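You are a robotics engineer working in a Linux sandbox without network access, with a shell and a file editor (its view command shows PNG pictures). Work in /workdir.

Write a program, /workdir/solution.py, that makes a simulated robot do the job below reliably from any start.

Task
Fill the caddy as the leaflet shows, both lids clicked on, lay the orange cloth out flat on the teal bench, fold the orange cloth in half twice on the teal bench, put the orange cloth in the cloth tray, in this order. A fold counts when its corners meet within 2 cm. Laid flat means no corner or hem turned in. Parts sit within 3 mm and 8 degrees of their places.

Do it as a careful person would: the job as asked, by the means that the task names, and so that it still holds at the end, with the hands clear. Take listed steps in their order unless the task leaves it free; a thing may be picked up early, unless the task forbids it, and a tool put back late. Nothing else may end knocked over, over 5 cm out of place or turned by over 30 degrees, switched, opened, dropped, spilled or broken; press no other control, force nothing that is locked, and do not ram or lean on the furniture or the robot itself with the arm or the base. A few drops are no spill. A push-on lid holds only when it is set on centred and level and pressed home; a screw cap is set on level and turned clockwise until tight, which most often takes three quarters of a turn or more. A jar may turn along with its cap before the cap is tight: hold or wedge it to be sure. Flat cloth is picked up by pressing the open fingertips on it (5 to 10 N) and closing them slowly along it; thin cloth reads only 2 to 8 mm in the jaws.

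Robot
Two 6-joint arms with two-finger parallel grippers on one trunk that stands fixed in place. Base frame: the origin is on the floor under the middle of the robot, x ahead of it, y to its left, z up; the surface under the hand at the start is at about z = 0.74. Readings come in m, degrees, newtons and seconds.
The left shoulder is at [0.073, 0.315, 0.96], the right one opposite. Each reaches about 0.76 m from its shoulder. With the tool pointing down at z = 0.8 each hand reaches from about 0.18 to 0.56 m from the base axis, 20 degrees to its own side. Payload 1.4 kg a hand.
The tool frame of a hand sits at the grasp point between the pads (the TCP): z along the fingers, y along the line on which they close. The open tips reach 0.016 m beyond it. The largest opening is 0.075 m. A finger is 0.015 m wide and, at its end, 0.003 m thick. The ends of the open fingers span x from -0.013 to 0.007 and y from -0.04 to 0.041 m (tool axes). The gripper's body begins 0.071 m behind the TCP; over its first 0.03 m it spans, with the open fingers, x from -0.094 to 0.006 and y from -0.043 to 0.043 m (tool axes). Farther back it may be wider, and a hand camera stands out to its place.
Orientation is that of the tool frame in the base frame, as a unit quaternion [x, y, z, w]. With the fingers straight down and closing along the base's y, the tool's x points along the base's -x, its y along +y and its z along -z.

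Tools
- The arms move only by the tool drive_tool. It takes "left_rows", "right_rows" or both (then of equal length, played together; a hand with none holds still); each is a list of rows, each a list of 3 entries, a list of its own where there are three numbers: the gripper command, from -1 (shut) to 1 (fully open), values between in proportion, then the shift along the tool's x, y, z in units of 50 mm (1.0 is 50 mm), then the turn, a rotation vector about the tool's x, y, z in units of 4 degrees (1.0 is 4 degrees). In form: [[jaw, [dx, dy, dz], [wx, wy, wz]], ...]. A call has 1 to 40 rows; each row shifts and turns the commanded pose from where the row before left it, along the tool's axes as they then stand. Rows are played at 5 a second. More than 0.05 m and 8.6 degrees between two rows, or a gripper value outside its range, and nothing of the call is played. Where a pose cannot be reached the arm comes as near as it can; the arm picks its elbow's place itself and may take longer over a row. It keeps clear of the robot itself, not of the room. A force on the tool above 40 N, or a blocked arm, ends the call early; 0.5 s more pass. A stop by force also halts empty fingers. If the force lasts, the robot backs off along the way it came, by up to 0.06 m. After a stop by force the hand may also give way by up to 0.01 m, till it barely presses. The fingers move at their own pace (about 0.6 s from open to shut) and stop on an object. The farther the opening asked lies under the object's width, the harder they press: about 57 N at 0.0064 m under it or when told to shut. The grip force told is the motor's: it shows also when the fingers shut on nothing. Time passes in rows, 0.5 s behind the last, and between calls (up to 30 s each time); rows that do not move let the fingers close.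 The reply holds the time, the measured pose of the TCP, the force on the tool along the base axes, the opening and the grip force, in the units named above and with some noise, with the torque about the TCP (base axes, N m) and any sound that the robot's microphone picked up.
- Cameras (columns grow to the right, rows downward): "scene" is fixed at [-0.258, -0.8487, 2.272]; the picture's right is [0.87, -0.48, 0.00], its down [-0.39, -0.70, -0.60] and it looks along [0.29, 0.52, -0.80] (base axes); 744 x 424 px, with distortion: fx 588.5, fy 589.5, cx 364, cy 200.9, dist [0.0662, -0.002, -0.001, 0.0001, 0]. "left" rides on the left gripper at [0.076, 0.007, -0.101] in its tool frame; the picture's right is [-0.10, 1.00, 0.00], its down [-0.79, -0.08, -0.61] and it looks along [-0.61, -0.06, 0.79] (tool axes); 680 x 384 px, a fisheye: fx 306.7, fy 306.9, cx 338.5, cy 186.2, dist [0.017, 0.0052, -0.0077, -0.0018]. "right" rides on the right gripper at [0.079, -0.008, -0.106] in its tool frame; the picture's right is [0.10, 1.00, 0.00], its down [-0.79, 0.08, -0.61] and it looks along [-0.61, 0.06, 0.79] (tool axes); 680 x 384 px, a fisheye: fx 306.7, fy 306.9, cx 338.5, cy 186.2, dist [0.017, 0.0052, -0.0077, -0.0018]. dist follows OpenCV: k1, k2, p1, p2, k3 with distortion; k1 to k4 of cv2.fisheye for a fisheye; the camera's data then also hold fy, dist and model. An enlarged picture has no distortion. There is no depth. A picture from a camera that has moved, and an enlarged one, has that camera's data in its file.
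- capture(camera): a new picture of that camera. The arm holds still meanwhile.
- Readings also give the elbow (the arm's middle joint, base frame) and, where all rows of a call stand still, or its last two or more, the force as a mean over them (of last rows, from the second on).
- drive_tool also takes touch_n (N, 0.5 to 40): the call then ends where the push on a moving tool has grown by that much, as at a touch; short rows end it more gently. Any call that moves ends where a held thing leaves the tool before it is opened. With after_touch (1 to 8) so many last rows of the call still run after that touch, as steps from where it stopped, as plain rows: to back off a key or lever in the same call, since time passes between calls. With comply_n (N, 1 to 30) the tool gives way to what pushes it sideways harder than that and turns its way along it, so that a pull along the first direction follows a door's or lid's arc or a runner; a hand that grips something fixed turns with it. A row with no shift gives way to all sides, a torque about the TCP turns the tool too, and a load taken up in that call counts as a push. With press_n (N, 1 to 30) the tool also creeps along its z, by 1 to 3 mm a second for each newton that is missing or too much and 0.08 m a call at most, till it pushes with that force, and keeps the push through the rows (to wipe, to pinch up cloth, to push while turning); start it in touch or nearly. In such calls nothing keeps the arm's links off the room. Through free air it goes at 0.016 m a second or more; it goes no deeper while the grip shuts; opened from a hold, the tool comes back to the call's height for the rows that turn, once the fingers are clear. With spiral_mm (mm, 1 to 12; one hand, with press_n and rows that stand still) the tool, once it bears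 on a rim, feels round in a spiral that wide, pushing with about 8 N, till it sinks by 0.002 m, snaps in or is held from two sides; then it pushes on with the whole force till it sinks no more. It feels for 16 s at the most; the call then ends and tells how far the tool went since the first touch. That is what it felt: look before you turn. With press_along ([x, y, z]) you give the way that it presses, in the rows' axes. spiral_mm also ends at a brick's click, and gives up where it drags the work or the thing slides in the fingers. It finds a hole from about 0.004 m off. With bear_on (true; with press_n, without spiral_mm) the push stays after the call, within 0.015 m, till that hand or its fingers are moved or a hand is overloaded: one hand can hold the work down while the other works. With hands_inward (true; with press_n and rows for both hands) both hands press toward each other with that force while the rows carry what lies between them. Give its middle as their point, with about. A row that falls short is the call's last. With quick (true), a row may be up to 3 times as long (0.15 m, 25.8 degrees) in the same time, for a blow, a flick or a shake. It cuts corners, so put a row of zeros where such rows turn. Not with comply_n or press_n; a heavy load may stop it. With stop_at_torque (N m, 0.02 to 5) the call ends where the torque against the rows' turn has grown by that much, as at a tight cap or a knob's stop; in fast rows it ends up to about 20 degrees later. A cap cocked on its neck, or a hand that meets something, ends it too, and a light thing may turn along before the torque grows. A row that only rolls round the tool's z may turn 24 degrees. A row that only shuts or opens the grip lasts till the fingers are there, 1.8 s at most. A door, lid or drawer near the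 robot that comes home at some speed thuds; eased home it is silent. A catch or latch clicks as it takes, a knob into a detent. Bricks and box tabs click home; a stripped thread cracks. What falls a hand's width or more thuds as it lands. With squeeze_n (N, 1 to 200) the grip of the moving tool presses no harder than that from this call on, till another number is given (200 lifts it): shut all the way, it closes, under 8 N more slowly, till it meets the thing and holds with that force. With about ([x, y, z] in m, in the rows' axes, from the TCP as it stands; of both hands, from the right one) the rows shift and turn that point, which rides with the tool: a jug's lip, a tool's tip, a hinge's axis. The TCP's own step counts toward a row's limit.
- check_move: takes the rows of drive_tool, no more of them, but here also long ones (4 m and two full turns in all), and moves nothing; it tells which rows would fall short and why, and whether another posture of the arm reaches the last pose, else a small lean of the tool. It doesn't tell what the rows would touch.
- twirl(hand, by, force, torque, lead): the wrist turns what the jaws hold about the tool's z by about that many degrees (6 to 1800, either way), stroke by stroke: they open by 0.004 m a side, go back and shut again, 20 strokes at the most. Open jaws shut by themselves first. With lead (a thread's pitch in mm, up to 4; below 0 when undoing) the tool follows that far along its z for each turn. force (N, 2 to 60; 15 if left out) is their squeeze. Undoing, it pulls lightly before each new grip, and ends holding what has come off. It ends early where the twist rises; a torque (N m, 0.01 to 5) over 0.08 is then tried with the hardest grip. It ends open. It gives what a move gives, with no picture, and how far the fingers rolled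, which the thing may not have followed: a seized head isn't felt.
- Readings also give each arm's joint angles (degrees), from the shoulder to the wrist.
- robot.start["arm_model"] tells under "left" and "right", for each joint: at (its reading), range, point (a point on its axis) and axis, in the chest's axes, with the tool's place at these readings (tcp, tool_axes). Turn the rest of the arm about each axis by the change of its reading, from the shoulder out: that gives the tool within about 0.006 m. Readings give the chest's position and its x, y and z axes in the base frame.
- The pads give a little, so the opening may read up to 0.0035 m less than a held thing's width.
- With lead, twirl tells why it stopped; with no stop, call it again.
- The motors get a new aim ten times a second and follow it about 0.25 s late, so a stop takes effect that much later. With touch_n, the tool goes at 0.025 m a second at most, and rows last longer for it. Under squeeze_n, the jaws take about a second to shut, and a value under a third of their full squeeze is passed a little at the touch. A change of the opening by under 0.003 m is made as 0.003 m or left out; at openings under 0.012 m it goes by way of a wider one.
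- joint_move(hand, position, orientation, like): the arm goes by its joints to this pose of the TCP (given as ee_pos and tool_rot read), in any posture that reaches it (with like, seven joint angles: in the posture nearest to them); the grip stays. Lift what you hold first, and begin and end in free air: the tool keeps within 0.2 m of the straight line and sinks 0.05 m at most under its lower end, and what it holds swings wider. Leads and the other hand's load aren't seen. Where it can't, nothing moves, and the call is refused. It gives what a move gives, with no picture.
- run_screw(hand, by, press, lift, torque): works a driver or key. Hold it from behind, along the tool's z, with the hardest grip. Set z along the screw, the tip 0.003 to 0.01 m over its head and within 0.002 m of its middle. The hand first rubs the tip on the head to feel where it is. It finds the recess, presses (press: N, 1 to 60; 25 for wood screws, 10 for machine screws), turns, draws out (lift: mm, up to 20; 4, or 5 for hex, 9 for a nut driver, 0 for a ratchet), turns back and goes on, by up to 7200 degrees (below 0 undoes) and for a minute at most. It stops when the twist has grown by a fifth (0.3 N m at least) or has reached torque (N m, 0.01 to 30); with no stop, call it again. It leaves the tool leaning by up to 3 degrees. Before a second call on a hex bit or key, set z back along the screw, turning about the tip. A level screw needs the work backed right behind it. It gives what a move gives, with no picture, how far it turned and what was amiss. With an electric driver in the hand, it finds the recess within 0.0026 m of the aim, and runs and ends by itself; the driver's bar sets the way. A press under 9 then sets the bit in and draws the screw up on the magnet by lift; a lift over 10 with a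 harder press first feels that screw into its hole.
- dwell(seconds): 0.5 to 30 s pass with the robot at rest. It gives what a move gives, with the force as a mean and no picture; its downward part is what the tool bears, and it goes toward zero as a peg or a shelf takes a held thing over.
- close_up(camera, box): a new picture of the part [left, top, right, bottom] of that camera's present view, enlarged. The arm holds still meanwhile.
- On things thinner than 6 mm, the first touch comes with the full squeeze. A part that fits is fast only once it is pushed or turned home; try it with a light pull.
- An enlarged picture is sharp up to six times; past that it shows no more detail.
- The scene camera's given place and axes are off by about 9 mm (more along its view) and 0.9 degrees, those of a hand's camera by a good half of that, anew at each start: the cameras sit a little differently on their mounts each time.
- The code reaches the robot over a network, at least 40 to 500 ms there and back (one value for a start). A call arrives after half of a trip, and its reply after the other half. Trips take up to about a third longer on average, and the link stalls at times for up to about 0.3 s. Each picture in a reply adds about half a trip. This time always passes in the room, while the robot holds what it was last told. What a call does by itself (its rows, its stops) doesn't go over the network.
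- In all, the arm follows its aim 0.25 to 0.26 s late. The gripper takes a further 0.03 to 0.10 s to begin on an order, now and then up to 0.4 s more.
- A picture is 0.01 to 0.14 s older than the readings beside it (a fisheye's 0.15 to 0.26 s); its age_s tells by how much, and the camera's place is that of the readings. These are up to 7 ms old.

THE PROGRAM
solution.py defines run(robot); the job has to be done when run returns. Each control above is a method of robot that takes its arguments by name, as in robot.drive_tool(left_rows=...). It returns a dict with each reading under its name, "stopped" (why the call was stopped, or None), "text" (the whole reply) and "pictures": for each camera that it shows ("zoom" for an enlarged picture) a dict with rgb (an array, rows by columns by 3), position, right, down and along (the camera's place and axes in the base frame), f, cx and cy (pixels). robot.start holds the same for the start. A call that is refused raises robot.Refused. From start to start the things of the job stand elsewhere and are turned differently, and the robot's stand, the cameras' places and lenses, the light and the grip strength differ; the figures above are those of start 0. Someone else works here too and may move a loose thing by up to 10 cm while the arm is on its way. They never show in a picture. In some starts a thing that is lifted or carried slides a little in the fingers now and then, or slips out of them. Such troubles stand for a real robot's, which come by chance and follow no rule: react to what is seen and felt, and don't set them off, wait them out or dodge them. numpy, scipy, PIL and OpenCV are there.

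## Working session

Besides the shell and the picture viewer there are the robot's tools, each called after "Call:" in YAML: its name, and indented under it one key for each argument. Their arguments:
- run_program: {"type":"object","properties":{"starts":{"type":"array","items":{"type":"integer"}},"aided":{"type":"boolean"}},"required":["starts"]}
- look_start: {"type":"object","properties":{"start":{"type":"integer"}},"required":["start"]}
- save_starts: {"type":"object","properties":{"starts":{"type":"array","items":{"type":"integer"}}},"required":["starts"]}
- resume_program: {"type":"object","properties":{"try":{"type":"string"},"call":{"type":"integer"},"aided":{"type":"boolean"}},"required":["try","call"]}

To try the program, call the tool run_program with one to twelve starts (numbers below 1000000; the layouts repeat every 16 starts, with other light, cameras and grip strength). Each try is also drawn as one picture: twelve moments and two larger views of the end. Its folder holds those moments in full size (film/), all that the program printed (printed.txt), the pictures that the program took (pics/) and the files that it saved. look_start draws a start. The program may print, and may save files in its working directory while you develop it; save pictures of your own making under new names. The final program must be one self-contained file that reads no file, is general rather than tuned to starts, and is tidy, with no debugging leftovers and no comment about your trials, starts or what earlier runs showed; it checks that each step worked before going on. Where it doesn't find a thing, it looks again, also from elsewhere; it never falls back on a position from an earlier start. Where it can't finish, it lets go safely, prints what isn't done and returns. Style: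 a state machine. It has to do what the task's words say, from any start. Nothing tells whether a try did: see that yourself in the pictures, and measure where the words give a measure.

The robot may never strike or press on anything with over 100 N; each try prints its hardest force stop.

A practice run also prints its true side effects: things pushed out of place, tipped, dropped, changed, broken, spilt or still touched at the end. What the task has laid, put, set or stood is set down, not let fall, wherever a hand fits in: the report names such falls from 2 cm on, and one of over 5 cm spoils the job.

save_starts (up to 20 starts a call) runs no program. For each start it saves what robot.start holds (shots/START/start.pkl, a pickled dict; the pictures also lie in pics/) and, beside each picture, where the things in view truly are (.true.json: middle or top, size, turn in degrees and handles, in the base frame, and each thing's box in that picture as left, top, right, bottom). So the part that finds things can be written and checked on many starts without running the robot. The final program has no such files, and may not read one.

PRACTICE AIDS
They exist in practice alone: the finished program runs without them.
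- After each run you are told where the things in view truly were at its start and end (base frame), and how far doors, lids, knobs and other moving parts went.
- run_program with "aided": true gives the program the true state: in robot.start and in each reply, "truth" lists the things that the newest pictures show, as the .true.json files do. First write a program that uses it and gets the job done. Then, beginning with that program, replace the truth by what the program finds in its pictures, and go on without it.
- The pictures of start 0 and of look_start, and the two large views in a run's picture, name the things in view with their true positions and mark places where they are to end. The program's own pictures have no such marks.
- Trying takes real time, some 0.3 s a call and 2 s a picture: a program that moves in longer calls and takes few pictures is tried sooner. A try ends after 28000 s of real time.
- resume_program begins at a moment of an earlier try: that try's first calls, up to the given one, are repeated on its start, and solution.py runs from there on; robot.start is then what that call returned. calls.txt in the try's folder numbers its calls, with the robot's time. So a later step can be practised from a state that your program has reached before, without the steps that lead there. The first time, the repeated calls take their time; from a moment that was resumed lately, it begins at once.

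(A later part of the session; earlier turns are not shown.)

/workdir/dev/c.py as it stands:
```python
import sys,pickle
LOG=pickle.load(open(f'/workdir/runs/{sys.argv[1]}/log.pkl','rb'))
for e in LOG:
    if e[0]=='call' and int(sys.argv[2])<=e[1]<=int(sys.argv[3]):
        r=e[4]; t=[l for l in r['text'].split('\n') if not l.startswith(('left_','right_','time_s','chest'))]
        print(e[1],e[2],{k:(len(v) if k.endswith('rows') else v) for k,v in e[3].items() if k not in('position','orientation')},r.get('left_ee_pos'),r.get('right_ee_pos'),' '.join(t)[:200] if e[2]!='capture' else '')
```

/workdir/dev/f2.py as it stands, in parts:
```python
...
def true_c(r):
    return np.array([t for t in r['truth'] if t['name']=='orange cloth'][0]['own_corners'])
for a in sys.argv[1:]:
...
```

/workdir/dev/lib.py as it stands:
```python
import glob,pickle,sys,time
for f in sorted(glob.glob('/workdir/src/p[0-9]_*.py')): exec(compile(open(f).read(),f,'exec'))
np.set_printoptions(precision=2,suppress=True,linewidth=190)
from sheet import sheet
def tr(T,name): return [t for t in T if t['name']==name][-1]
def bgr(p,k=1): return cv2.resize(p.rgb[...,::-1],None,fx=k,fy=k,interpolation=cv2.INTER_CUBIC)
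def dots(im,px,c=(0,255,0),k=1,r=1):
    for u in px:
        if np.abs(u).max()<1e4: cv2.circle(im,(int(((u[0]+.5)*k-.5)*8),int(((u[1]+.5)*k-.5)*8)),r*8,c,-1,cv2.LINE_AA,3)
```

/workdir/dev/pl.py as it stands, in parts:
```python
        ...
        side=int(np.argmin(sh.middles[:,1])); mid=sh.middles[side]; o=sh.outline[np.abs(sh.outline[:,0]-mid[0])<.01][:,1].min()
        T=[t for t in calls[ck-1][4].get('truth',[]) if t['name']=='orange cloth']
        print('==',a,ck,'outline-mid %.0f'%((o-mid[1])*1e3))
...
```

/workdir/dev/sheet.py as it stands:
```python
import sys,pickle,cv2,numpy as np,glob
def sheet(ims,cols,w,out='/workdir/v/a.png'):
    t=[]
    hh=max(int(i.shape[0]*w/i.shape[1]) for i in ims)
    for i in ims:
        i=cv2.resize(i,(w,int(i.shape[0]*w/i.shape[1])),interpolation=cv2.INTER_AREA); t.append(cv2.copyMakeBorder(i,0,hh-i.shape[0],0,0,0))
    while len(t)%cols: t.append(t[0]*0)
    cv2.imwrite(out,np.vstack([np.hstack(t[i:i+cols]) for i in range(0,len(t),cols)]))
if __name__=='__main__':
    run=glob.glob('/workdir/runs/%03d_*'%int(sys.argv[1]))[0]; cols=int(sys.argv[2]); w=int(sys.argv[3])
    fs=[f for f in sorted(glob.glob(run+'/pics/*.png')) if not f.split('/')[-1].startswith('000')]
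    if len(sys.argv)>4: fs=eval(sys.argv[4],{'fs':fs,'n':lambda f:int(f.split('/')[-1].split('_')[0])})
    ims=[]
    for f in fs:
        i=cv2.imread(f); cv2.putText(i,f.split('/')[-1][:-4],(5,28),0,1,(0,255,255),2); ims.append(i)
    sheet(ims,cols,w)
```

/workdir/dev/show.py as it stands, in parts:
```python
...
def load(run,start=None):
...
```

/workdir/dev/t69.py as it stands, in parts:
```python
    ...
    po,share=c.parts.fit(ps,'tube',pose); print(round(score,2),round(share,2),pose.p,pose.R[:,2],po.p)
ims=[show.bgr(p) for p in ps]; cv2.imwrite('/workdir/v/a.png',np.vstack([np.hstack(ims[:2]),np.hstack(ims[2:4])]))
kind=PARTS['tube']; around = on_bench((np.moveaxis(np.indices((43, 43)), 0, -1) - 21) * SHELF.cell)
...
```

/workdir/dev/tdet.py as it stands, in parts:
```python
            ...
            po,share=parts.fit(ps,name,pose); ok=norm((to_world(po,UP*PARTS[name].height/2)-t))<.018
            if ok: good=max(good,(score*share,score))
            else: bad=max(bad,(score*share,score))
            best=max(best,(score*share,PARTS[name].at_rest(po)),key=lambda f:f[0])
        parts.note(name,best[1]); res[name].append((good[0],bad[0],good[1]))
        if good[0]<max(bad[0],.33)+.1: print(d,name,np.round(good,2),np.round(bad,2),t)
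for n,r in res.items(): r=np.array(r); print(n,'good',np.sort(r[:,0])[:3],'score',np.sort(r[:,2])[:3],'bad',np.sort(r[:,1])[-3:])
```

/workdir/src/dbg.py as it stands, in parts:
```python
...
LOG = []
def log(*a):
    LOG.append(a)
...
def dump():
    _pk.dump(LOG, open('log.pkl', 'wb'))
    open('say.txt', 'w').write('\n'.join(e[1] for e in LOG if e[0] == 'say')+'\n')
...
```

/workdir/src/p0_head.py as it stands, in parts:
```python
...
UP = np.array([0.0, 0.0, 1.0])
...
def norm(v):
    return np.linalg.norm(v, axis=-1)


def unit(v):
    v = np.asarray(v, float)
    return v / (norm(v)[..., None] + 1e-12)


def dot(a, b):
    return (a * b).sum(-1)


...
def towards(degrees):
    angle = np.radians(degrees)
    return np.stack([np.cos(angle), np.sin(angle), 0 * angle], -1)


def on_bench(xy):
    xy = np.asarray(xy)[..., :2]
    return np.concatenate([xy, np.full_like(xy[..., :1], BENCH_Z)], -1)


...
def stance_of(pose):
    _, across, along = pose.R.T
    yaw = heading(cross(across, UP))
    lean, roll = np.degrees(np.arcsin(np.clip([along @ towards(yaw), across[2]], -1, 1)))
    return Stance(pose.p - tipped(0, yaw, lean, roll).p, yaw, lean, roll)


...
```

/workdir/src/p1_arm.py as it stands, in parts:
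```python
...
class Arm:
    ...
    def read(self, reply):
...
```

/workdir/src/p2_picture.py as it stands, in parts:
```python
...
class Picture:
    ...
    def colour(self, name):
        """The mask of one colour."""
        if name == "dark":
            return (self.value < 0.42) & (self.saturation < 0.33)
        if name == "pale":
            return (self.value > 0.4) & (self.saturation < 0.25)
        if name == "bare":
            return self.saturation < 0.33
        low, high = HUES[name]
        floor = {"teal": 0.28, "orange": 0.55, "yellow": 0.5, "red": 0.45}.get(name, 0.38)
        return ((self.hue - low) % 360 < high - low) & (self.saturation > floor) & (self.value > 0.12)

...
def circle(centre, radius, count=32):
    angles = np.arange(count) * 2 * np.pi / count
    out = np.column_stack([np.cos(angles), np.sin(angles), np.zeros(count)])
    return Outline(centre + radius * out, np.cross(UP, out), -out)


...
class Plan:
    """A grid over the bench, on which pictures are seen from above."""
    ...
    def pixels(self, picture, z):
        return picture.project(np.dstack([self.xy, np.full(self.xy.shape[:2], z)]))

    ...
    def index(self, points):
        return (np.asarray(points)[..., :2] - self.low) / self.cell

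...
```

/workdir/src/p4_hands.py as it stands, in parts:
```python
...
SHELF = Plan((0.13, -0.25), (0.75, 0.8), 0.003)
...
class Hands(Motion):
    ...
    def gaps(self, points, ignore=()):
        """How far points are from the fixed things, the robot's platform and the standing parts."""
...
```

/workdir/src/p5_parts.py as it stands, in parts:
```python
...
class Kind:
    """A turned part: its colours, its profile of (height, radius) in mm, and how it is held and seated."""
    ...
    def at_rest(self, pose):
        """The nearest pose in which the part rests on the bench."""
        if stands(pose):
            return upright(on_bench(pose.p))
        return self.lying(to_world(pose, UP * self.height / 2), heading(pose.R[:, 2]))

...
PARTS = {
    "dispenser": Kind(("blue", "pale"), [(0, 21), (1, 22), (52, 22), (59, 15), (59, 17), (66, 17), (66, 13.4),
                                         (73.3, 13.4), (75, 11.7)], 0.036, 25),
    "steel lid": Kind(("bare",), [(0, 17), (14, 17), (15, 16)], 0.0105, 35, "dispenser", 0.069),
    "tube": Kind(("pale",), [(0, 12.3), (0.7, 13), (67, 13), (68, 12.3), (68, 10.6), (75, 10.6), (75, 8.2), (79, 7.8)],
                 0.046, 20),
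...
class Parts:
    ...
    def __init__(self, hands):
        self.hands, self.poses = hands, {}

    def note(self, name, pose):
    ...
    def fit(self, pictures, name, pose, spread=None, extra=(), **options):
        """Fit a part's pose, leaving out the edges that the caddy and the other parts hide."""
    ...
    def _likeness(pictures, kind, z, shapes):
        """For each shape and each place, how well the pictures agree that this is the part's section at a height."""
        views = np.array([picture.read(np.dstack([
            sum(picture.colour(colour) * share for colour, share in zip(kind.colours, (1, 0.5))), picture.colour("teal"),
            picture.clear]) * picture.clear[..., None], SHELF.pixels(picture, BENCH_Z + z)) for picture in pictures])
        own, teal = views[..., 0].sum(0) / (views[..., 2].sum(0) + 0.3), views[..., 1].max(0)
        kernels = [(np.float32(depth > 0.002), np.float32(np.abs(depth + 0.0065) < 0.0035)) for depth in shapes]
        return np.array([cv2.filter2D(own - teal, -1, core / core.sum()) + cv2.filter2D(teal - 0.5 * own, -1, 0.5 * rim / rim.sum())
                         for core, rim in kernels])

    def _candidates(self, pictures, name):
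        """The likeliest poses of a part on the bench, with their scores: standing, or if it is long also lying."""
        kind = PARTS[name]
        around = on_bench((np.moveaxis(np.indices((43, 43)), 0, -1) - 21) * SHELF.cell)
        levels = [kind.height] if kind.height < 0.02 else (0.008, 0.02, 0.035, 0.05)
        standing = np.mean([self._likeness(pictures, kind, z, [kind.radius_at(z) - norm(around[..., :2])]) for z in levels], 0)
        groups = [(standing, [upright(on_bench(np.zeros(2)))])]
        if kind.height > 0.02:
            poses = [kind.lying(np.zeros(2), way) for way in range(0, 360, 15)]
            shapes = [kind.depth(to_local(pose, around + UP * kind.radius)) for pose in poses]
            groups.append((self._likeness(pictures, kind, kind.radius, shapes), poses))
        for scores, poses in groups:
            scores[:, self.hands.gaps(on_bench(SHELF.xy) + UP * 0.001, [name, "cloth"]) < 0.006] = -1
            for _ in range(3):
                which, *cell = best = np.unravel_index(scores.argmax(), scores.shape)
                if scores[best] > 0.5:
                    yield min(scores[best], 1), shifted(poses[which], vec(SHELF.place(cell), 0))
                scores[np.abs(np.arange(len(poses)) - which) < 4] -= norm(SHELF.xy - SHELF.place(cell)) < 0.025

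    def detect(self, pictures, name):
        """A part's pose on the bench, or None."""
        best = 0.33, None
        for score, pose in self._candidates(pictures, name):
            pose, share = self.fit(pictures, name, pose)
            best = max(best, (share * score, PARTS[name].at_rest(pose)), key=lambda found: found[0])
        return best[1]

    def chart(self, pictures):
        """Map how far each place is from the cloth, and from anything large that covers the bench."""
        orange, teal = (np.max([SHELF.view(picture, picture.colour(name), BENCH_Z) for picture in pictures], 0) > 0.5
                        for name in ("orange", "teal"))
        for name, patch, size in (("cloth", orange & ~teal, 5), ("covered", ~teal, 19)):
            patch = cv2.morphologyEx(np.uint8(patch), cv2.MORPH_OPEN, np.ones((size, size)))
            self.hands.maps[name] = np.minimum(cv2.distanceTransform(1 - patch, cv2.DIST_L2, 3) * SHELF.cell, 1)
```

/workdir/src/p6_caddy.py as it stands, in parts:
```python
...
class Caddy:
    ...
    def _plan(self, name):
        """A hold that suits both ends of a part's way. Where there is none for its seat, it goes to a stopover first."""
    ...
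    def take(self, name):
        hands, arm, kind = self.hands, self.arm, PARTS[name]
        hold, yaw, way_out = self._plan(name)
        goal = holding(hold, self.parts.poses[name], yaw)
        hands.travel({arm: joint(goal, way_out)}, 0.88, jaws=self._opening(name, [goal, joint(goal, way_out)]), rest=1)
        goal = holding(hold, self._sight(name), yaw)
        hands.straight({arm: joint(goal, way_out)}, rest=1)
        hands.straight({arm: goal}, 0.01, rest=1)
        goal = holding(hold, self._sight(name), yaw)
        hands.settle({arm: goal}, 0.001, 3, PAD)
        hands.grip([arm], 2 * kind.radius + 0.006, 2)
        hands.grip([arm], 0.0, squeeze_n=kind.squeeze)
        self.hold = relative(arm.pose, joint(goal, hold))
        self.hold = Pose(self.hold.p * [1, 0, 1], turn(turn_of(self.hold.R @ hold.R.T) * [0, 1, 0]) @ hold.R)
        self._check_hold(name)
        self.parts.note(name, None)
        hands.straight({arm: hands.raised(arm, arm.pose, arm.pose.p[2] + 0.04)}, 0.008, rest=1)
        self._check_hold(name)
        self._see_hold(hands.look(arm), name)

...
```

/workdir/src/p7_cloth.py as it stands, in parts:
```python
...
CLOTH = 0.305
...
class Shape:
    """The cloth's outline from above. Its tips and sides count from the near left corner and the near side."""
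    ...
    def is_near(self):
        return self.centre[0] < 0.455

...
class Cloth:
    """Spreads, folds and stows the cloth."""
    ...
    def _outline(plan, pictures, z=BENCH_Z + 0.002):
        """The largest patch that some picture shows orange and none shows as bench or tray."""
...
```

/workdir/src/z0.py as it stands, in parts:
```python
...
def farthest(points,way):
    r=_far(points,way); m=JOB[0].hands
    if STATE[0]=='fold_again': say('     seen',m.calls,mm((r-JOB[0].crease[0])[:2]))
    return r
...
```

```bash
cd /workdir/src; cp p5_parts.py old5k.txt; python3 - <<'E'
s=open('p5_parts.py').read()
s=s.replace('"tube": Kind(("pale",),','"tube": Kind(("bare",),')
s=s.replace('''        return np.array([cv2.filter2D(own - teal, -1, core / core.sum()) + cv2.filter2D(teal - 0.5 * own, -1, 0.5 * rim / rim.sum())
                         for core, rim in kernels])''','''        return np.array([cv2.filter2D(own - teal, -1, core / core.sum()).clip(0) * cv2.filter2D(1 + 0.5 * teal - own, -1, rim / rim.sum())
                         for core, rim in kernels])''')
s=s.replace("groups.append((self._likeness(pictures, kind, kind.radius, shapes), poses))","groups.append((0.8 * self._likeness(pictures, kind, kind.radius, shapes), poses))")
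s=s.replace("if scores[best] > 0.5:","if scores[best] > 0.35:")
open('p5_parts.py','w').write(s)
s=open('../dev/tdet.py').read()
s=s.replace("(score*share,score))\n            best","(score*share,score,*po.p[:2],po.R[2,2]))\n            best")
open('../dev/tdet.py','w').write(s)
E
cd ../dev; (python3 tdet.py 0 > o0.txt & python3 tdet.py 1 > o1.txt; wait); cat o0.txt o1.txt
```

```text
104_start66 dropper [0.36 0.81] [0 0] [0.45 0.47 0.79]
104_start66 dispenser [0.25 0.49] [ 0.31  0.66  0.52 -0.3  -0.13] [0.41 0.32 0.78]
104_start68 dispenser [0.32 0.44] [ 0.3   0.67  0.48 -0.29 -0.01] [0.35 0.22 0.78]
104_start68 green lid [0.33 1.  ] [0 0] [0.49 0.45 0.75]
104_start70 dropper [0.37 0.73] [0 0] [0.47 0.17 0.79]
104_start70 dispenser [0.3  0.67] [ 0.2   0.5   0.52 -0.16 -0.15] [0.42 0.43 0.78]
104_start72 dispenser [0.22 0.42] [ 0.27  0.61  0.49 -0.29 -0.04] [0.39 0.23 0.78]
104_start74 dropper [0.42 0.69] [0 0] [0.54 0.45 0.79]
104_start74 dispenser [0.31 0.61] [0 0] [0.43 0.37 0.78]
074_start2 dropper [0.41 0.8 ] [0 0] [0.45 0.47 0.79]
074_start2 dispenser [0.2  0.49] [ 0.26  0.66  0.52 -0.29 -0.01] [0.41 0.32 0.78]
074_start2 steel lid [0.42 1.  ] [0.17 0.77 0.41 0.31 1.  ] [0.35 0.42 0.75]
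074_start4 dispenser [0.3  0.56] [ 0.23  0.64  0.48 -0.29 -0.06] [0.35 0.22 0.78]
074_start4 green lid [0.41 0.96] [0 0] [0.49 0.45 0.75]
073_start13 dropper [0.41 0.88] [0.16 0.43 0.34 0.19 1.  ] [0.43 0.52 0.79]
073_start13 dispenser [0.39 0.63] [ 0.19  0.54  0.25 -0.25  0.01] [0.26 0.34 0.78]
073_start13 green lid [0.17 0.52] [0 0] [0.21 0.12 0.75]
073_start3 tube [0.46 0.7 ] [ 0.48  0.69  0.22  0.19 -0.06] [0.46 0.42 0.78]
073_start3 dispenser [0.36 0.7 ] [ 0.2   0.51  0.53 -0.24  0.06] [0.46 0.19 0.78]
072_start13 dropper [0.42 0.88] [0.16 0.39 0.34 0.19 1.  ] [0.43 0.52 0.79]
072_start13 green lid [0.18 0.52] [0 0] [0.21 0.12 0.75]
072_start3 dispenser [0.36 0.7 ] [ 0.21  0.51  0.53 -0.24  0.07] [0.46 0.19 0.78]
071_start10 dropper [0.43 0.72] [0 0] [0.54 0.45 0.79]
071_start10 dispenser [0.38 0.6 ] [0 0] [0.43 0.37 0.78]
071_start10 steel lid [0.43 1.  ] [0.11 0.66 0.21 0.15 1.  ] [0.31 0.39 0.75]
071_start13 dropper [0.41 0.87] [0.16 0.42 0.34 0.19 1.  ] [0.43 0.52 0.79]
071_start13 dispenser [0.37 0.62] [ 0.21  0.57  0.44 -0.27 -0.15] [0.26 0.34 0.78]
071_start13 green lid [0.2  0.55] [0 0] [0.21 0.12 0.75]
071_start3 tube [0.49 0.68] [ 0.48  0.66  0.22  0.19 -0.06] [0.46 0.42 0.78]
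071_start3 dispenser [0.4  0.72] [ 0.19  0.51  0.53 -0.24  0.07] [0.46 0.19 0.78]
071_start7 tube [0.5  0.84] [0.45 0.65 0.23 0.38 0.07] [0.46 0.39 0.78]
070_start1 blower [0.41 0.74] [0.2  0.61 0.54 0.03 0.25] [0.55 0.01 0.79]
070_start1 steel lid [0.38 1.  ] [0.22 0.65 0.22 0.18 1.  ] [0.44 0.17 0.75]
070_start11 dispenser [0.29 0.55] [ 0.24  0.72  0.33 -0.3   0.01] [0.55 0.06 0.78]
070_start11 steel lid [0.39 1.  ] [0.21 0.75 0.54 0.05 1.  ] [0.6  0.15 0.75]
070_start2 dropper [0.38 0.8 ] [0 0] [0.45 0.47 0.79]
070_start2 dispenser [0.24 0.5 ] [ 0.26  0.65  0.52 -0.29 -0.05] [0.41 0.32 0.78]
070_start2 steel lid [0.37 1.  ] [0.21 0.67 0.21 0.16 1.  ] [0.35 0.42 0.75]
070_start5 dispenser [0.31 0.73] [ 0.21  0.53  0.53 -0.24  0.07] [0.54 0.12 0.78]
dispenser good [0.2  0.22 0.24] score [0.42 0.44 0.49] bad [0.27 0.3  0.31]
steel lid good [0.37 0.38 0.39] score [1. 1. 1.] bad [0.31 0.34 0.35]
tube good [0.46 0.49 0.5 ] score [0.68 0.7  0.73] bad [0.49 0.51 0.53]
green lid good [0.17 0.18 0.2 ] score [0.52 0.52 0.55] bad [0. 0. 0.]
dropper good [0.36 0.37 0.38] score [0.64 0.69 0.72] bad [0.24 0.24 0.26]
blower good [0.41 0.45 0.5 ] score [0.74 0.78 0.83] bad [0.16 0.18 0.2 ]
104_start65 blower [0.37 0.79] [0.19 0.63 0.53 0.03 0.17] [0.55 0.01 0.79]
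104_start65 dispenser [0.42 0.64] [0 0] [0.42 0.45 0.78]
104_start65 steel lid [0.41 1.  ] [0.17 0.67 0.22 0.19 1.  ] [0.44 0.17 0.75]
104_start67 dispenser [0.27 0.63] [ 0.21  0.53  0.34 -0.26 -0.02] [0.46 0.19 0.78]
104_start69 dispenser [0.37 0.76] [ 0.18  0.53  0.35 -0.25 -0.03] [0.54 0.12 0.78]
104_start71 tube [0.43 0.88] [0.38 0.63 0.22 0.18 1.  ] [0.46 0.39 0.78]
104_start71 steel lid [0.31 0.92] [0.16 0.67 0.22 0.16 1.  ] [0.52 0.66 0.75]
104_start75 dropper [0.4  0.76] [0.19 0.52 0.31 0.46 1.  ] [0.44 0.45 0.79]
104_start75 dispenser [0.32 0.61] [ 0.28  0.71  0.33 -0.31 -0.22] [0.55 0.06 0.78]
104_start75 green lid [0.42 0.93] [0 0] [0.42 0.24 0.75]
104_start75 steel lid [0.35 0.85] [0.24 0.73 0.54 0.05 1.  ] [0.6  0.15 0.75]
074_start3 tube [0.46 0.68] [ 0.49  0.66  0.22  0.2  -0.05] [0.46 0.42 0.78]
074_start3 dispenser [0.36 0.73] [ 0.19  0.54  0.34 -0.18 -0.03] [0.46 0.19 0.78]
074_start5 dispenser [0.41 0.73] [ 0.19  0.53  0.53 -0.24  0.06] [0.54 0.12 0.78]
073_start11 dispenser [0.28 0.55] [ 0.27  0.72  0.33 -0.3   0.05] [0.55 0.06 0.78]
073_start11 steel lid [0.42 1.  ] [0.19 0.76 0.54 0.05 1.  ] [0.6  0.15 0.75]
073_start14 dropper [0.43 0.68] [0.21 0.45 0.37 0.21 1.  ] [0.39 0.31 0.79]
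073_start14 dispenser [0.35 0.59] [ 0.22  0.54  0.52 -0.24  0.  ] [0.31 0.1  0.78]
073_start5 dispenser [0.37 0.73] [ 0.2   0.53  0.53 -0.24  0.03] [0.54 0.12 0.78]
072_start11 dropper [0.42 0.74] [0.2  0.5  0.31 0.45 1.  ] [0.44 0.45 0.79]
072_start11 dispenser [0.24 0.52] [ 0.25  0.69  0.33 -0.31 -0.06] [0.55 0.06 0.78]
072_start11 steel lid [0.33 1.  ] [0.19 0.76 0.54 0.05 1.  ] [0.6  0.15 0.75]
072_start14 dropper [0.37 0.69] [0.2  0.45 0.37 0.21 1.  ] [0.39 0.31 0.79]
072_start14 dispenser [0.32 0.6 ] [ 0.19  0.54  0.52 -0.24 -0.03] [0.31 0.1  0.78]
072_start5 dispenser [0.36 0.72] [ 0.2   0.53  0.53 -0.24  0.04] [0.54 0.12 0.78]
071_start1 blower [0.38 0.75] [0.25 0.61 0.54 0.03 0.2 ] [0.55 0.01 0.79]
071_start1 steel lid [0.36 1.  ] [0.15 0.65 0.22 0.18 1.  ] [0.44 0.17 0.75]
071_start11 dispenser [0.28 0.55] [ 0.26  0.73  0.33 -0.3  -0.03] [0.55 0.06 0.78]
071_start11 steel lid [0.36 1.  ] [0.22 0.74 0.54 0.05 1.  ] [0.6  0.15 0.75]
071_start14 dispenser [0.34 0.6 ] [ 0.19  0.54  0.52 -0.24 -0.06] [0.31 0.1  0.78]
071_start5 dispenser [0.41 0.74] [ 0.2   0.52  0.53 -0.25 -0.06] [0.54 0.12 0.78]
070_start0 dropper [0.35 0.77] [ 0.22  0.35  0.67  0.7  -0.02] [0.39 0.42 0.79]
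070_start10 dropper [0.43 0.73] [0 0] [0.54 0.45 0.79]
070_start10 dispenser [0.37 0.6 ] [0 0] [0.43 0.37 0.78]
070_start10 green lid [0.41 1.  ] [0 0] [0.4  0.09 0.75]
070_start13 dropper [0.41 0.87] [0.18 0.44 0.34 0.19 1.  ] [0.43 0.52 0.79]
070_start13 dispenser [0.36 0.63] [ 0.22  0.56  0.44 -0.26 -0.13] [0.26 0.34 0.78]
070_start13 green lid [0.16 0.49] [0 0] [0.21 0.12 0.75]
070_start13 steel lid [0.3 1. ] [0.12 0.45 0.36 0.14 1.  ] [0.27 0.25 0.75]
070_start3 tube [0.5  0.68] [ 0.44  0.66  0.22  0.18 -0.08] [0.46 0.42 0.78]
070_start3 dispenser [0.3  0.72] [ 0.22  0.51  0.53 -0.24  0.1 ] [0.46 0.19 0.78]
dispenser good [0.24 0.27 0.28] score [0.52 0.55 0.55] bad [0.26 0.27 0.28]
steel lid good [0.3  0.31 0.33] score [0.85 0.92 1.  ] bad [0.21 0.22 0.24]
tube good [0.43 0.46 0.5 ] score [0.68 0.68 0.78] bad [0.44 0.46 0.49]
green lid good [0.16 0.41 0.42] score [0.49 0.93 1.  ] bad [0. 0. 0.]
dropper good [0.35 0.37 0.4 ] score [0.68 0.69 0.69] bad [0.21 0.22 0.22]
blower good [0.37 0.38 0.48] score [0.75 0.79 0.91] bad [0.16 0.19 0.25]
```

```bash
cd /workdir/src; grep -n '"pale"' p*.py | cut -c1-120; cp old5k.txt p5_parts.py; python3 - <<'E'
s=open('p2_picture.py').read()
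s=s.replace("return (self.value > 0.4) & (self.saturation < 0.25)","return (self.value > 0.3) & (self.saturation < 0.29)")
open('p2_picture.py','w').write(s)
s=open('p5_parts.py').read()
s=s.replace("groups.append((self._likeness(pictures, kind, kind.radius, shapes), poses))","groups.append((0.7 * self._likeness(pictures, kind, kind.radius, shapes), poses))")
s=s.replace('''        for scores, poses in groups:
            scores[:, self.hands.gaps(on_bench(SHELF.xy) + UP * 0.001, [name, "cloth"]) < 0.006] = -1
''','''        room = np.minimum(self.hands.gaps(on_bench(SHELF.xy) + UP * 0.001, [name, "cloth"]), self.hands.maps["covered"])
        for scores, poses in groups:
            scores[:, room < 0.008] = -1
''')
s=s.replace("if scores[best] > 0.5:","if scores[best] > 0.4:")
open('p5_parts.py','w').write(s)
s=open('../dev/tdet.py').read()
s=s.replace("if good[0]<max(bad[0],.33)+.1","if good[0]<max(bad[0]+.12,.3)")
open('../dev/tdet.py','w').write(s)
E
cd ../dev; (python3 tdet.py 0 > o0.txt & python3 tdet.py 1 > o1.txt; wait); cat o0.txt o1.txt
```

```text
p2_picture.py:66:        if name == "pale":
p5_parts.py:52:    "dispenser": Kind(("blue", "pale"), [(0, 21), (1, 22), (52, 22), (59, 15), (59, 17), (66, 17), (66, 1
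p5_parts.py:58:    "dropper": Kind(("yellow", "pale"), [(0, 14), (1, 15), (55.5, 15), (62.5, 8.5), (73, 8.5), (73, 3.3),
104_start68 green lid [0.33 1.  ] [0.22 0.46 0.25 0.29 1.  ] [0.49 0.45 0.75]
074_start9 steel lid [0.53 1.  ] [0.43 0.92 0.4  0.67 1.  ] [0.51 0.63 0.75]
073_start13 green lid [0.27 0.84] [0.2  0.49 0.27 0.25 1.  ] [0.21 0.12 0.75]
072_start13 green lid [0.29 0.83] [0.19 0.49 0.27 0.25 1.  ] [0.21 0.12 0.75]
072_start9 steel lid [0.45 1.  ] [0.37 0.9  0.4  0.67 1.  ] [0.51 0.63 0.75]
dispenser good [0.36 0.41 0.43] score [0.83 0.86 0.88] bad [0.26 0.32 0.33]
steel lid good [0.37 0.38 0.39] score [1. 1. 1.] bad [0.36 0.37 0.43]
tube good [0.61 0.65 0.65] score [0.97 1.   1.  ] bad [0.28 0.28 0.32]
green lid good [0.27 0.29 0.31] score [0.83 0.84 0.85] bad [0.2  0.21 0.22]
dropper good [0.45 0.45 0.46] score [0.94 0.95 0.95] bad [0.37 0.38 0.4 ]
blower good [0.46 0.51 0.51] score [0.9  0.97 0.99] bad [0.2  0.21 0.21]
104_start75 steel lid [0.41 1.  ] [0.29 0.56 0.57 0.04 1.  ] [0.6  0.15 0.75]
070_start13 green lid [0.27 0.81] [0.18 0.49 0.27 0.25 1.  ] [0.21 0.12 0.75]
070_start13 steel lid [0.3 1. ] [0.14 0.93 0.67 0.23 1.  ] [0.27 0.25 0.75]
dispenser good [0.39 0.41 0.43] score [0.86 0.87 0.88] bad [0.2  0.2  0.22]
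steel lid good [0.3  0.33 0.34] score [1. 1. 1.] bad [0.36 0.4  0.42]
tube good [0.49 0.65 0.69] score [0.92 0.96 0.97] bad [0.31 0.31 0.4 ]
green lid good [0.27 0.41 0.43] score [0.81 1.   1.  ] bad [0.2  0.2  0.21]
dropper good [0.45 0.46 0.52] score [0.93 0.97 0.97] bad [0.35 0.36 0.36]
blower good [0.47 0.49 0.51] score [0.99 1.   1.  ] bad [0.2 0.2 0.2]
```

```bash
cd /workdir/src; python3 - <<'E'
s=open('p5_parts.py').read()
s=s.replace("        self.hands, self.poses = hands, {}\n","        self.hands, self.poses, self.tried = hands, {}, []\n")
a=s.index("    def detect(self"); b=s.index("    def chart(self")
s=s[:a]+'''    def detect(self, pictures, name):
        """A part's pose on the bench, or None. A place where it has been reached for in vain ranks lower."""
        best = 0.0, None
        for score, pose in self._candidates(pictures, name):
            pose, share = self.fit(pictures, name, pose)
            doubts = sum(other == name and norm(place - pose.p) < 0.03 for other, place in self.tried)
            if share * score > 0.33 and share * score * 0.7 ** doubts > best[0]:
                best = share * score * 0.7 ** doubts, PARTS[name].at_rest(pose)
        return best[1]

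'''+s[b:]
open('p5_parts.py','w').write(s)
s=open('p6_caddy.py').read()
s=s.replace("        hold, yaw, way_out = self._plan(name)\n","        self.parts.tried.append((name, self.parts.poses[name].p))\n        hold, yaw, way_out = self._plan(name)\n")
open('p6_caddy.py','w').write(s)
E
cd ../dev; python3 c.py 104_start70 374 392 | cut -c1-260; grep -A6 "see tray 373" ../runs/104_start70/say.txt | cut -c1-150; python3 c.py 104_start71 356 368 | cut -c1-330
```

```text
374 drive_tool {'left_rows': 27, 'right_rows': 27} [0.3267, -0.2298, 0.8645] [0.4742, -0.2558, 0.8583] left joints allow a turn about the tool's z of: [10.0, -100.0] right joints allow a turn about the tool's z of: [160.0, -80.0]
375 drive_tool {'left_rows': 6, 'right_rows': 6} [0.3324, -0.23, 0.8081] [0.4755, -0.2567, 0.822] left joints allow a turn about the tool's z of: [130.0, -100.0] right joints allow a turn about the tool's z of: [160.0, -80.0]
376 drive_tool {'left_rows': 14, 'right_rows': 14} [0.3691, -0.2523, 0.7714] [0.4775, -0.2553, 0.7692] left joints allow a turn about the tool's z of: [140.0, -90.0] right joints allow a turn about the tool's z of: [160.0, -70.0]
377 drive_tool {'left_rows': 2, 'right_rows': 2} [0.3692, -0.2516, 0.7714] [0.4769, -0.2544, 0.7691] left joints allow a turn about the tool's z of: [140.0, -90.0] right joints allow a turn about the tool's z of: [160.0, -80.0]
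378 drive_tool {'left_rows': 2} [0.3697, -0.2522, 0.7716] [0.4769, -0.2543, 0.7691] left joints allow a turn about the tool's z of: [140.0, -90.0]
379 drive_tool {'left_rows': 7, 'right_rows': 7} [0.3704, -0.2519, 0.7605] [0.4767, -0.2545, 0.7619] left joints allow a turn about the tool's z of: [140.0, -90.0] right joints allow a turn about the tool's z of: [160.0, -80.0]
380 drive_tool {'left_rows': 3, 'right_rows': 3} [0.3696, -0.251, 0.7578] [0.4765, -0.2542, 0.7612] left joints allow a turn about the tool's z of: [150.0, -90.0] right joints allow a turn about the tool's z of: [160.0, -80.0]
381 drive_tool {'left_rows': 12, 'right_rows': 12} [0.3788, -0.248, 0.7595] [0.4761, -0.2548, 0.762] left joints allow a turn about the tool's z of: [140.0, -90.0] right joints allow a turn about the tool's z of: [160.0, -80.0] stopped in row 10 (right hand): 
382 drive_tool {'left_rows': 3, 'right_rows': 3} [0.3783, -0.2471, 0.7587] [0.4759, -0.2547, 0.7617] left joints allow a turn about the tool's z of: [140.0, -90.0] right joints allow a turn about the tool's z of: [160.0, -80.0]
383 drive_tool {'left_rows': 4, 'right_rows': 4} [0.3787, -0.2469, 0.7585] [0.4756, -0.255, 0.7615] left joints allow a turn about the tool's z of: [140.0, -90.0] right joints allow a turn about the tool's z of: [160.0, -80.0]
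384 drive_tool {'left_rows': 2, 'right_rows': 2} [0.3787, -0.2469, 0.7585] [0.4756, -0.255, 0.7615] left joints allow a turn about the tool's z of: [140.0, -90.0] right joints allow a turn about the tool's z of: [160.0, -80.0]
385 drive_tool {'left_rows': 40, 'right_rows': 40} [0.4074, 0.0618, 1.0595] [0.4379, -0.0317, 1.0712] left joints allow a turn about the tool's z of: [110.0, -120.0] right joints allow a turn about the tool's z of: [90.0, -150.0]
386 drive_tool {'left_rows': 29, 'right_rows': 29} [0.4219, 0.0449, 1.073] [0.4201, -0.034, 1.0787] left joints allow a turn about the tool's z of: [30.0, -10.0] right joints allow a turn about the tool's z of: [110.0, -130.0]
387 drive_tool {'left_rows': 40, 'right_rows': 40} [0.3856, 0.0407, 0.9455] [0.3711, -0.0308, 0.9324] left joints allow a turn about the tool's z of: [190.0, -50.0] right joints allow a turn about the tool's z of: [90.0, -140.0]
388 drive_tool {'left_rows': 40, 'right_rows': 40} [0.5123, 0.0535, 0.8366] [0.5047, 0.0104, 0.8077] left joints allow a turn about the tool's z of: [20.0, -100.0] right joints allow a turn about the tool's z of: [100.0, -140.0]
389 drive_tool {'left_rows': 40, 'right_rows': 40} [0.5319, 0.0615, 0.828] [0.5016, 0.0178, 0.8002] left joints allow a turn about the tool's z of: [100.0, -130.0] right joints allow a turn about the tool's z of: [90.0, -140.0] stops so far: 1 stopped in row 1
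390 drive_tool {'right_rows': 9} [0.5288, 0.0464, 0.8386] [0.4931, 0.0081, 0.9146] right joints allow a turn about the tool's z of: [90.0, -30.0] stops so far: 1
391 drive_tool {'right_rows': 16} [0.5342, 0.0558, 0.8367] [0.2712, -0.3949, 1.0012] right joints allow a turn about the tool's z of: [120.0, -130.0] stops so far: 1
392 drive_tool {'left_rows': 19} [0.3194, 0.0078, 0.7842] [0.2701, -0.3942, 1.0011] left joints allow a turn about the tool's z of: [120.0, -120.0] stops so far: 1
see tray 373 A0.25 U0.758 at [436, -311] len [149, 151, 149, 163] blunt [4, -1, -5, 7] open 0.26 top 26 MAX 20 xy 20 [[-3, 5, 5], [8, -12, 9], [0, 6, 
checkpoint 373 spread_cloth t=0
TROUBLE spread_cloth 389 Trouble('a move was stopped: stopped in row 10 (left hand): the arm was blocked (hand on the other arm); the commanded pose i
left_ee_pos: [0.5319, 0.0615, 0.828]
left_tool_rot: [0.347, 0.883, -0.173, 0.263]
left_force: [-2.5, 1.4, -0.6]
left_torque: [0.0, 0.0, 0.0]
356 drive_tool {'right_rows': 2} [0.57, 0.2024, 0.9819] [0.3489, 0.2338, 0.7775] right joints allow a turn about the tool's z of: [150.0, -80.0] stops so far: 1
357 drive_tool {'right_rows': 4} [0.5702, 0.2022, 0.982] [0.3489, 0.2337, 0.7773] right joints allow a turn about the tool's z of: [150.0, -80.0] stops so far: 1
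358 drive_tool {'right_rows': 14} [0.5703, 0.2021, 0.9821] [0.3453, 0.2299, 0.8388] right joints allow a turn about the tool's z of: [160.0, -80.0] stops so far: 1
359 drive_tool {'right_rows': 2} [0.5702, 0.2022, 0.9823] [0.3467, 0.2309, 0.8785] right joints allow a turn about the tool's z of: [160.0, 0.0] stops so far: 1
360 drive_tool {'left_rows': 18, 'right_rows': 18} [0.3282, 0.3001, 1.0231] [0.3457, 0.2287, 0.8775] right hand out of reach, approached as far as the arm can: row 9 (row 9: the arm would meet the other arm; short by 0.021 m and 7.0 degrees) left joints allow a turn about the tool's z of: [0.0, -180.
361 joint_move {'hand': 'left'} [0.328, 0.2991, 1.0231] [0.3458, 0.2288, 0.8777] stops so far: 1
362 joint_move {'hand': 'right'} [0.328, 0.2991, 1.0231] [0.3449, 0.2288, 0.8771] stops so far: 1
363 drive_tool {'left_rows': 35, 'right_rows': 35} [0.3296, 0.3046, 1.0159] [0.367, 0.204, 0.8679] right hand out of reach, approached as far as the arm can: row 3 (row 3: the arm would meet the other arm; short by 0.016 m and 2.0 degrees) left joints allow a turn about the tool's z of: [0.0, -180.
364 joint_move {'hand': 'left'} [0.3295, 0.3037, 1.0157] [0.3672, 0.204, 0.8681] stops so far: 1
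365 joint_move {'hand': 'right'} [0.3295, 0.3037, 1.0157] [0.3668, 0.2041, 0.8676] stops so far: 1
366 drive_tool {'left_rows': 23, 'right_rows': 23} [0.3316, 0.3046, 1.0091] [0.3674, 0.2031, 0.8683] right hand out of reach, approached as far as the arm can: row 1 (row 1: the arm would meet the other arm; short by 0.005 m and 0.0 degrees) left joints allow a turn about the tool's z of: [0.0, -180.
367 joint_move {'hand': 'right'} [0.3318, 0.3048, 1.009] [0.3669, 0.2033, 0.8685] stops so far: 1
368 drive_tool {'left_rows': 4, 'right_rows': 4} [0.3319, 0.3048, 1.009] [0.3671, 0.2032, 0.8685] left joints allow a turn about the tool's z of: [30.0, -180.0] right joints allow a turn about the tool's z of: [160.0, -80.0] stops so far: 1
```

```bash
cd /workdir/dev; grep -h -o "stopped in row [0-9]* ([a-z ]*): [a-zA-Z ]*" <(python3 - <<'E'
import pickle,glob
for d in glob.glob('/workdir/runs/104_start*'):
    for e in pickle.load(open(d+'/log.pkl','rb')):
        if e[0]=='call' and e[4].get('stopped'): print(e[4]['stopped'])
E
) | sed -E 's/row [0-9]+//' | sort | uniq -c; cat > fl.py <<'E'
from show import *
import sys
ims=[]
for a in sys.argv[1:]:
    run,s,n=map(int,a.split(':')); LOG,calls,P=load(run,s); e=[e for e in LOG if e[0]=='see' and e[1]<n][-1]
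    p=P[n]; c=p.tool.p[:2]; sg=1 if p.hand=='right' else -1; pl=Plan(c+[-.18,-.06 if sg>0 else -.1],c+[.18,.1 if sg>0 else .06],.0008)
    q=[P[k] for k in range(e[1]-4,e[1]+1) if k in P and P[k].hand==p.hand][0]; row=[]
    for pic in (q,p):
        im=np.uint8(pic.read(pic.rgb,pl.pixels(pic,.742)))[...,::-1].copy()[:450,:200]
        T=[t for t in calls[e[1] if pic is q else n][4]['truth'] if t['name']=='orange cloth'][0]; g=e[5].mean(0)-np.mean([t for t in calls[e[1]][4]['truth'] if t['name']=='orange cloth'][0]['own_corners'],0)
        for k in np.array(T['own_corners'])+g: u=pl.index(k); cv2.circle(im,(int(u[1]),int(u[0])),3,(0,0,0),1)
        im=im[::-1,::-1].copy(); cv2.putText(im,a,(3,12),0,.42,(0,255,255),1); row.append(im)
    ims.append(np.hstack(row)); del LOG,calls,P
k=3; ims+=[ims[0]*0]*(-len(ims)%k); cv2.imwrite('/workdir/v/a.png',np.vstack([np.hstack(ims[i:i+k]) for i in range(0,len(ims),k)]))
E
python3 fl.py 104:66:314 104:66:404 104:73:746 104:75:435 104:68:560 104:73:401
```

```text
      2 stopped in  (left hand): the arm was blocked 
     31 stopped in  (left hand): the held thing left the tool
     25 stopped in  (right hand): the held thing left the tool
```

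View /workdir/v/a.png

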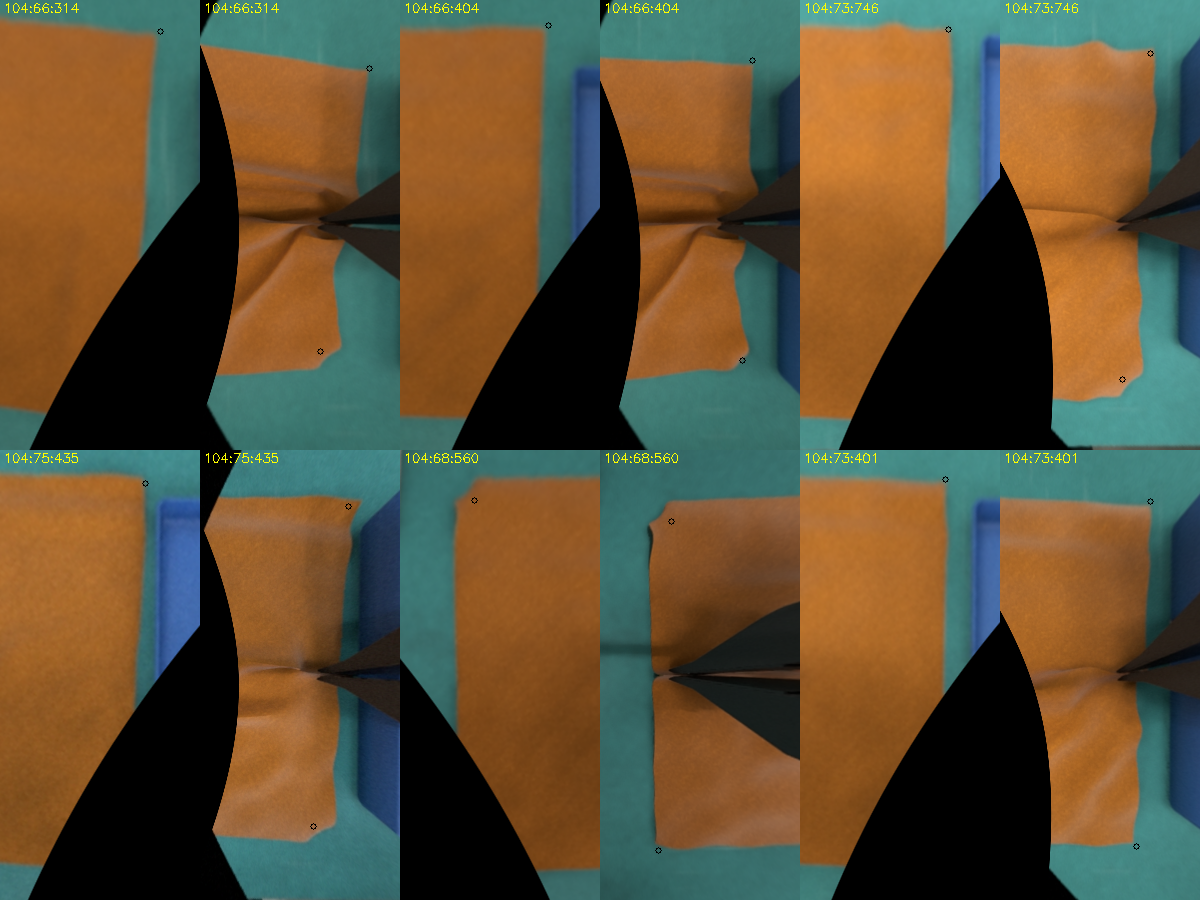

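```bash
cd /workdir/dev; cat > dg.py <<'E'
from lib import *
import re
rows=[]
for d in [d for r in sys.argv[1:] for d in sorted(glob.glob('/workdir/runs/%s_start*'%r))]:
    LOG=[e for e in pickle.load(open(d+'/log.pkl','rb')) if e[0] in('see','say')]; last=None; acts=[]
    for e in LOG:
        if e[0]=='say':
            if e[1].startswith('checkpoint'): acts.append(e[1].split()[2])
            continue
        try: s=Shape(e[3])
        except Trouble: last=None; continue
        c=e[5]; ok=s.area>.85*CLOTH**2
        o=[np.argmin(norm((c-k)[:,:2])) for k in s.corners]; c=c[o]; out=unit(s.corners-s.centre)
        cur=dict(s=s,t=dot(s.corners-c,out)*1e3,z=(c[:,2]-.74)*1e3,n=e[1]) if ok else None
        if last and cur and acts==['drag_cloth']: rows.append((d[14:17]+':'+d[23:],last,cur,last['s'].is_near()))
        last,acts=cur,[]
pickle.dump([(r[0],r[1]['n'],r[2]['n'],r[3],r[1]['t'],r[2]['t'],r[1]['z'],r[2]['z'],r[1]['s'].bluntness*1e3,r[2]['s'].bluntness*1e3) for r in rows],open('dg.pkl','wb'))
E
python3 dg.py 104 103 102; python3 - <<'E'
import pickle,numpy as np
R=pickle.load(open('/workdir/dev/dg.pkl','rb')); print(len(R))
B=[-99,6,12,20,32,999]
for away in (True,False):
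    for k in range(4):
        lead=(k>=2)==away; M=np.zeros((5,5),int)
        for r in R:
            if r[3]==away: M[np.digitize(r[4][k],B)-1,np.digitize(r[5][k],B)-1]+=1
        print('away' if away else 'back','corner',k,'lead' if lead else 'trail',M.tolist())
t=np.hstack([r[5] for r in R]); b=np.hstack([r[9] for r in R]); z=np.hstack([r[7] for r in R])
for lo,hi in zip([-99,3,6,9,12,16,20,26,32],[3,6,9,12,16,20,26,32,999]):
    m=(t>=lo)&(t<hi); print(lo,hi,m.sum(),'blunt',np.percentile(b[m],[5,25,50,75,95]).round(0),'z',np.percentile(z[m],[25,50,75,95]).round(0))
E
```

```text
137
away corner 0 trail [[49, 1, 1, 0, 0], [7, 1, 0, 0, 0], [0, 0, 0, 0, 0], [0, 0, 0, 0, 0], [1, 0, 0, 0, 0]]
away corner 1 trail [[40, 1, 0, 0, 0], [4, 3, 0, 0, 0], [3, 0, 0, 0, 0], [2, 1, 1, 3, 0], [1, 0, 0, 1, 0]]
away corner 2 lead [[47, 0, 0, 0, 0], [8, 0, 0, 0, 0], [2, 1, 0, 0, 0], [1, 0, 1, 0, 0], [0, 0, 0, 0, 0]]
away corner 3 lead [[51, 0, 0, 0, 0], [4, 0, 0, 0, 0], [0, 0, 3, 0, 0], [1, 0, 0, 0, 0], [0, 0, 0, 0, 1]]
back corner 0 lead [[61, 0, 1, 0, 0], [7, 1, 0, 0, 0], [4, 0, 1, 0, 0], [0, 1, 1, 0, 0], [0, 0, 0, 0, 0]]
back corner 1 lead [[58, 0, 0, 0, 0], [6, 1, 1, 0, 0], [2, 1, 1, 0, 0], [0, 0, 1, 4, 1], [0, 0, 0, 0, 1]]
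back corner 2 trail [[68, 3, 0, 0, 0], [0, 0, 1, 0, 0], [1, 0, 1, 1, 0], [0, 1, 0, 0, 0], [1, 0, 0, 0, 0]]
back corner 3 trail [[64, 0, 0, 0, 0], [3, 0, 1, 0, 0], [2, 1, 2, 0, 0], [1, 0, 0, 0, 0], [0, 0, 0, 2, 1]]
-99 3 466 blunt [-6. -2.  2.  4.  7.] z [ 1.  1.  4. 12.]
3 6 33 blunt [-0.  4.  6.  8. 10.] z [ 1.  3.  7. 14.]
6 9 8 blunt [-5.  6. 10. 13. 15.] z [ 1.  1.  1. 13.]
9 12 9 blunt [ 5.  7.  9. 11. 21.] z [ 2. 11. 14. 18.]
12 16 8 blunt [ 6.  8.  9. 11. 15.] z [ 1. 15. 16. 20.]
16 20 9 blunt [ 8. 11. 11. 12. 12.] z [1. 1. 1. 7.]
20 26 7 blunt [-2. 12. 13. 15. 15.] z [ 1.  1.  8. 16.]
26 32 4 blunt [-7. 10. 19. 21. 22.] z [ 1.  1.  5. 15.]
32 999 4 blunt [ 4. 12. 18. 23. 29.] z [1. 1. 1. 1.]
```

```bash
cd /workdir/dev; cat > mkfl.py <<'E'
from show import *
import re,types
out=[]
for d in [d for r in sys.argv[1:] for d in sorted(glob.glob('/workdir/runs/%s_start*'%r))]:
    run,s=int(d[14:17]),int(d[23:]); LOG,calls,P=load(run,s)
    for e in LOG:
        if e[0]=='say' and e[1].startswith('  flaps'):
            w=e[1].split(); n=int(w[2]); p=P[n]; tip=on_bench(stance_of(p.tool).tip); c=np.array(eval(e[1][e[1].index('[['):]))/1e3+tip
            outward=90 if w[1]=='l' else -90
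            for side in (-90,90):
                near=tip+towards(outward+side)*.138+towards(outward)*.014
                o=on_bench(Cloth._outline(Plan(near[:2]-.075,near[:2]+.075,.001),[p])); k=c[np.argmin(norm(c-near))]
                out.append((f'{s}:{n}{w[1]}{side//90:+d}',o-tip,k-tip,outward,side))
pickle.dump(out,open('fl.pkl','wb')); print(len(out))
E
python3 mkfl.py 104; cat > tfl.py <<'E'
from lib import *
def chamfer(outline,way):
    tip=farthest(outline,way); local=(outline-tip)@np.array([towards(way-45),towards(way+45)]).T
    lines=[]
    for k in (0,1):
        m=(local[:,k]<-.018)&(local[:,k]>-.05)&(local[:,1-k]>-.02)
        lines.append(np.polyfit(local[m,k],local[m,1-k],1))
    (a,b),(c,d)=lines   # y=a x+b ; x=c y+d
    x=(c*b+d)/(1-a*c); y=a*x+b
    return (x+y)/np.sqrt(2)
D=pickle.load(open('fl.pkl','rb')); ims=[]; R=[]
for name,o,k,outward,side in D:
    way=outward+side/2; tip=farthest(o,way); ch=chamfer(o,way); R.append((ch*1e3,(tip-k)@towards(way)*1e3,k[2]*1e3,name,o,k,tip,way))
R.sort(key=lambda r:-r[0])
for ch,t,z,name,o,k,tip,way in R[:60]:
    im=np.full((110,110,3),255,np.uint8); f=lambda q:(((q-tip)@np.array([towards(way-45),towards(way+45)]).T)*1500+85).astype(int)
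    cv2.polylines(im,[f(o)],True,(0,0,0)); cv2.circle(im,tuple(map(int,f(k))),3,(0,0,255),1); cv2.putText(im,name,(1,10),0,.35,(255,0,0)); cv2.putText(im,'%.1f t%.0f z%.0f'%(ch,t,z),(1,106),0,.35,(0,100,0)); ims.append(im)
cv2.imwrite('/workdir/v/a.png',np.vstack([np.hstack(ims[i:i+12]) for i in range(0,60,12)]))
print([(round(r[0],1),round(r[1]),round(r[2])) for r in R[60:] if r[1]>3])
E
python3 tfl.py
```

```text
bash: 24155 Killed                     python3 mkfl.py 104
Traceback (most recent call last):
  File "/workdir/dev/tfl.py", line 11, in <module>
    D=pickle.load(open('fl.pkl','rb')); ims=[]; R=[]
                  ~~~~^^^^^^^^^^^^^^^
FileNotFoundError: [Errno 2] No such file or directory: 'fl.pkl'
```

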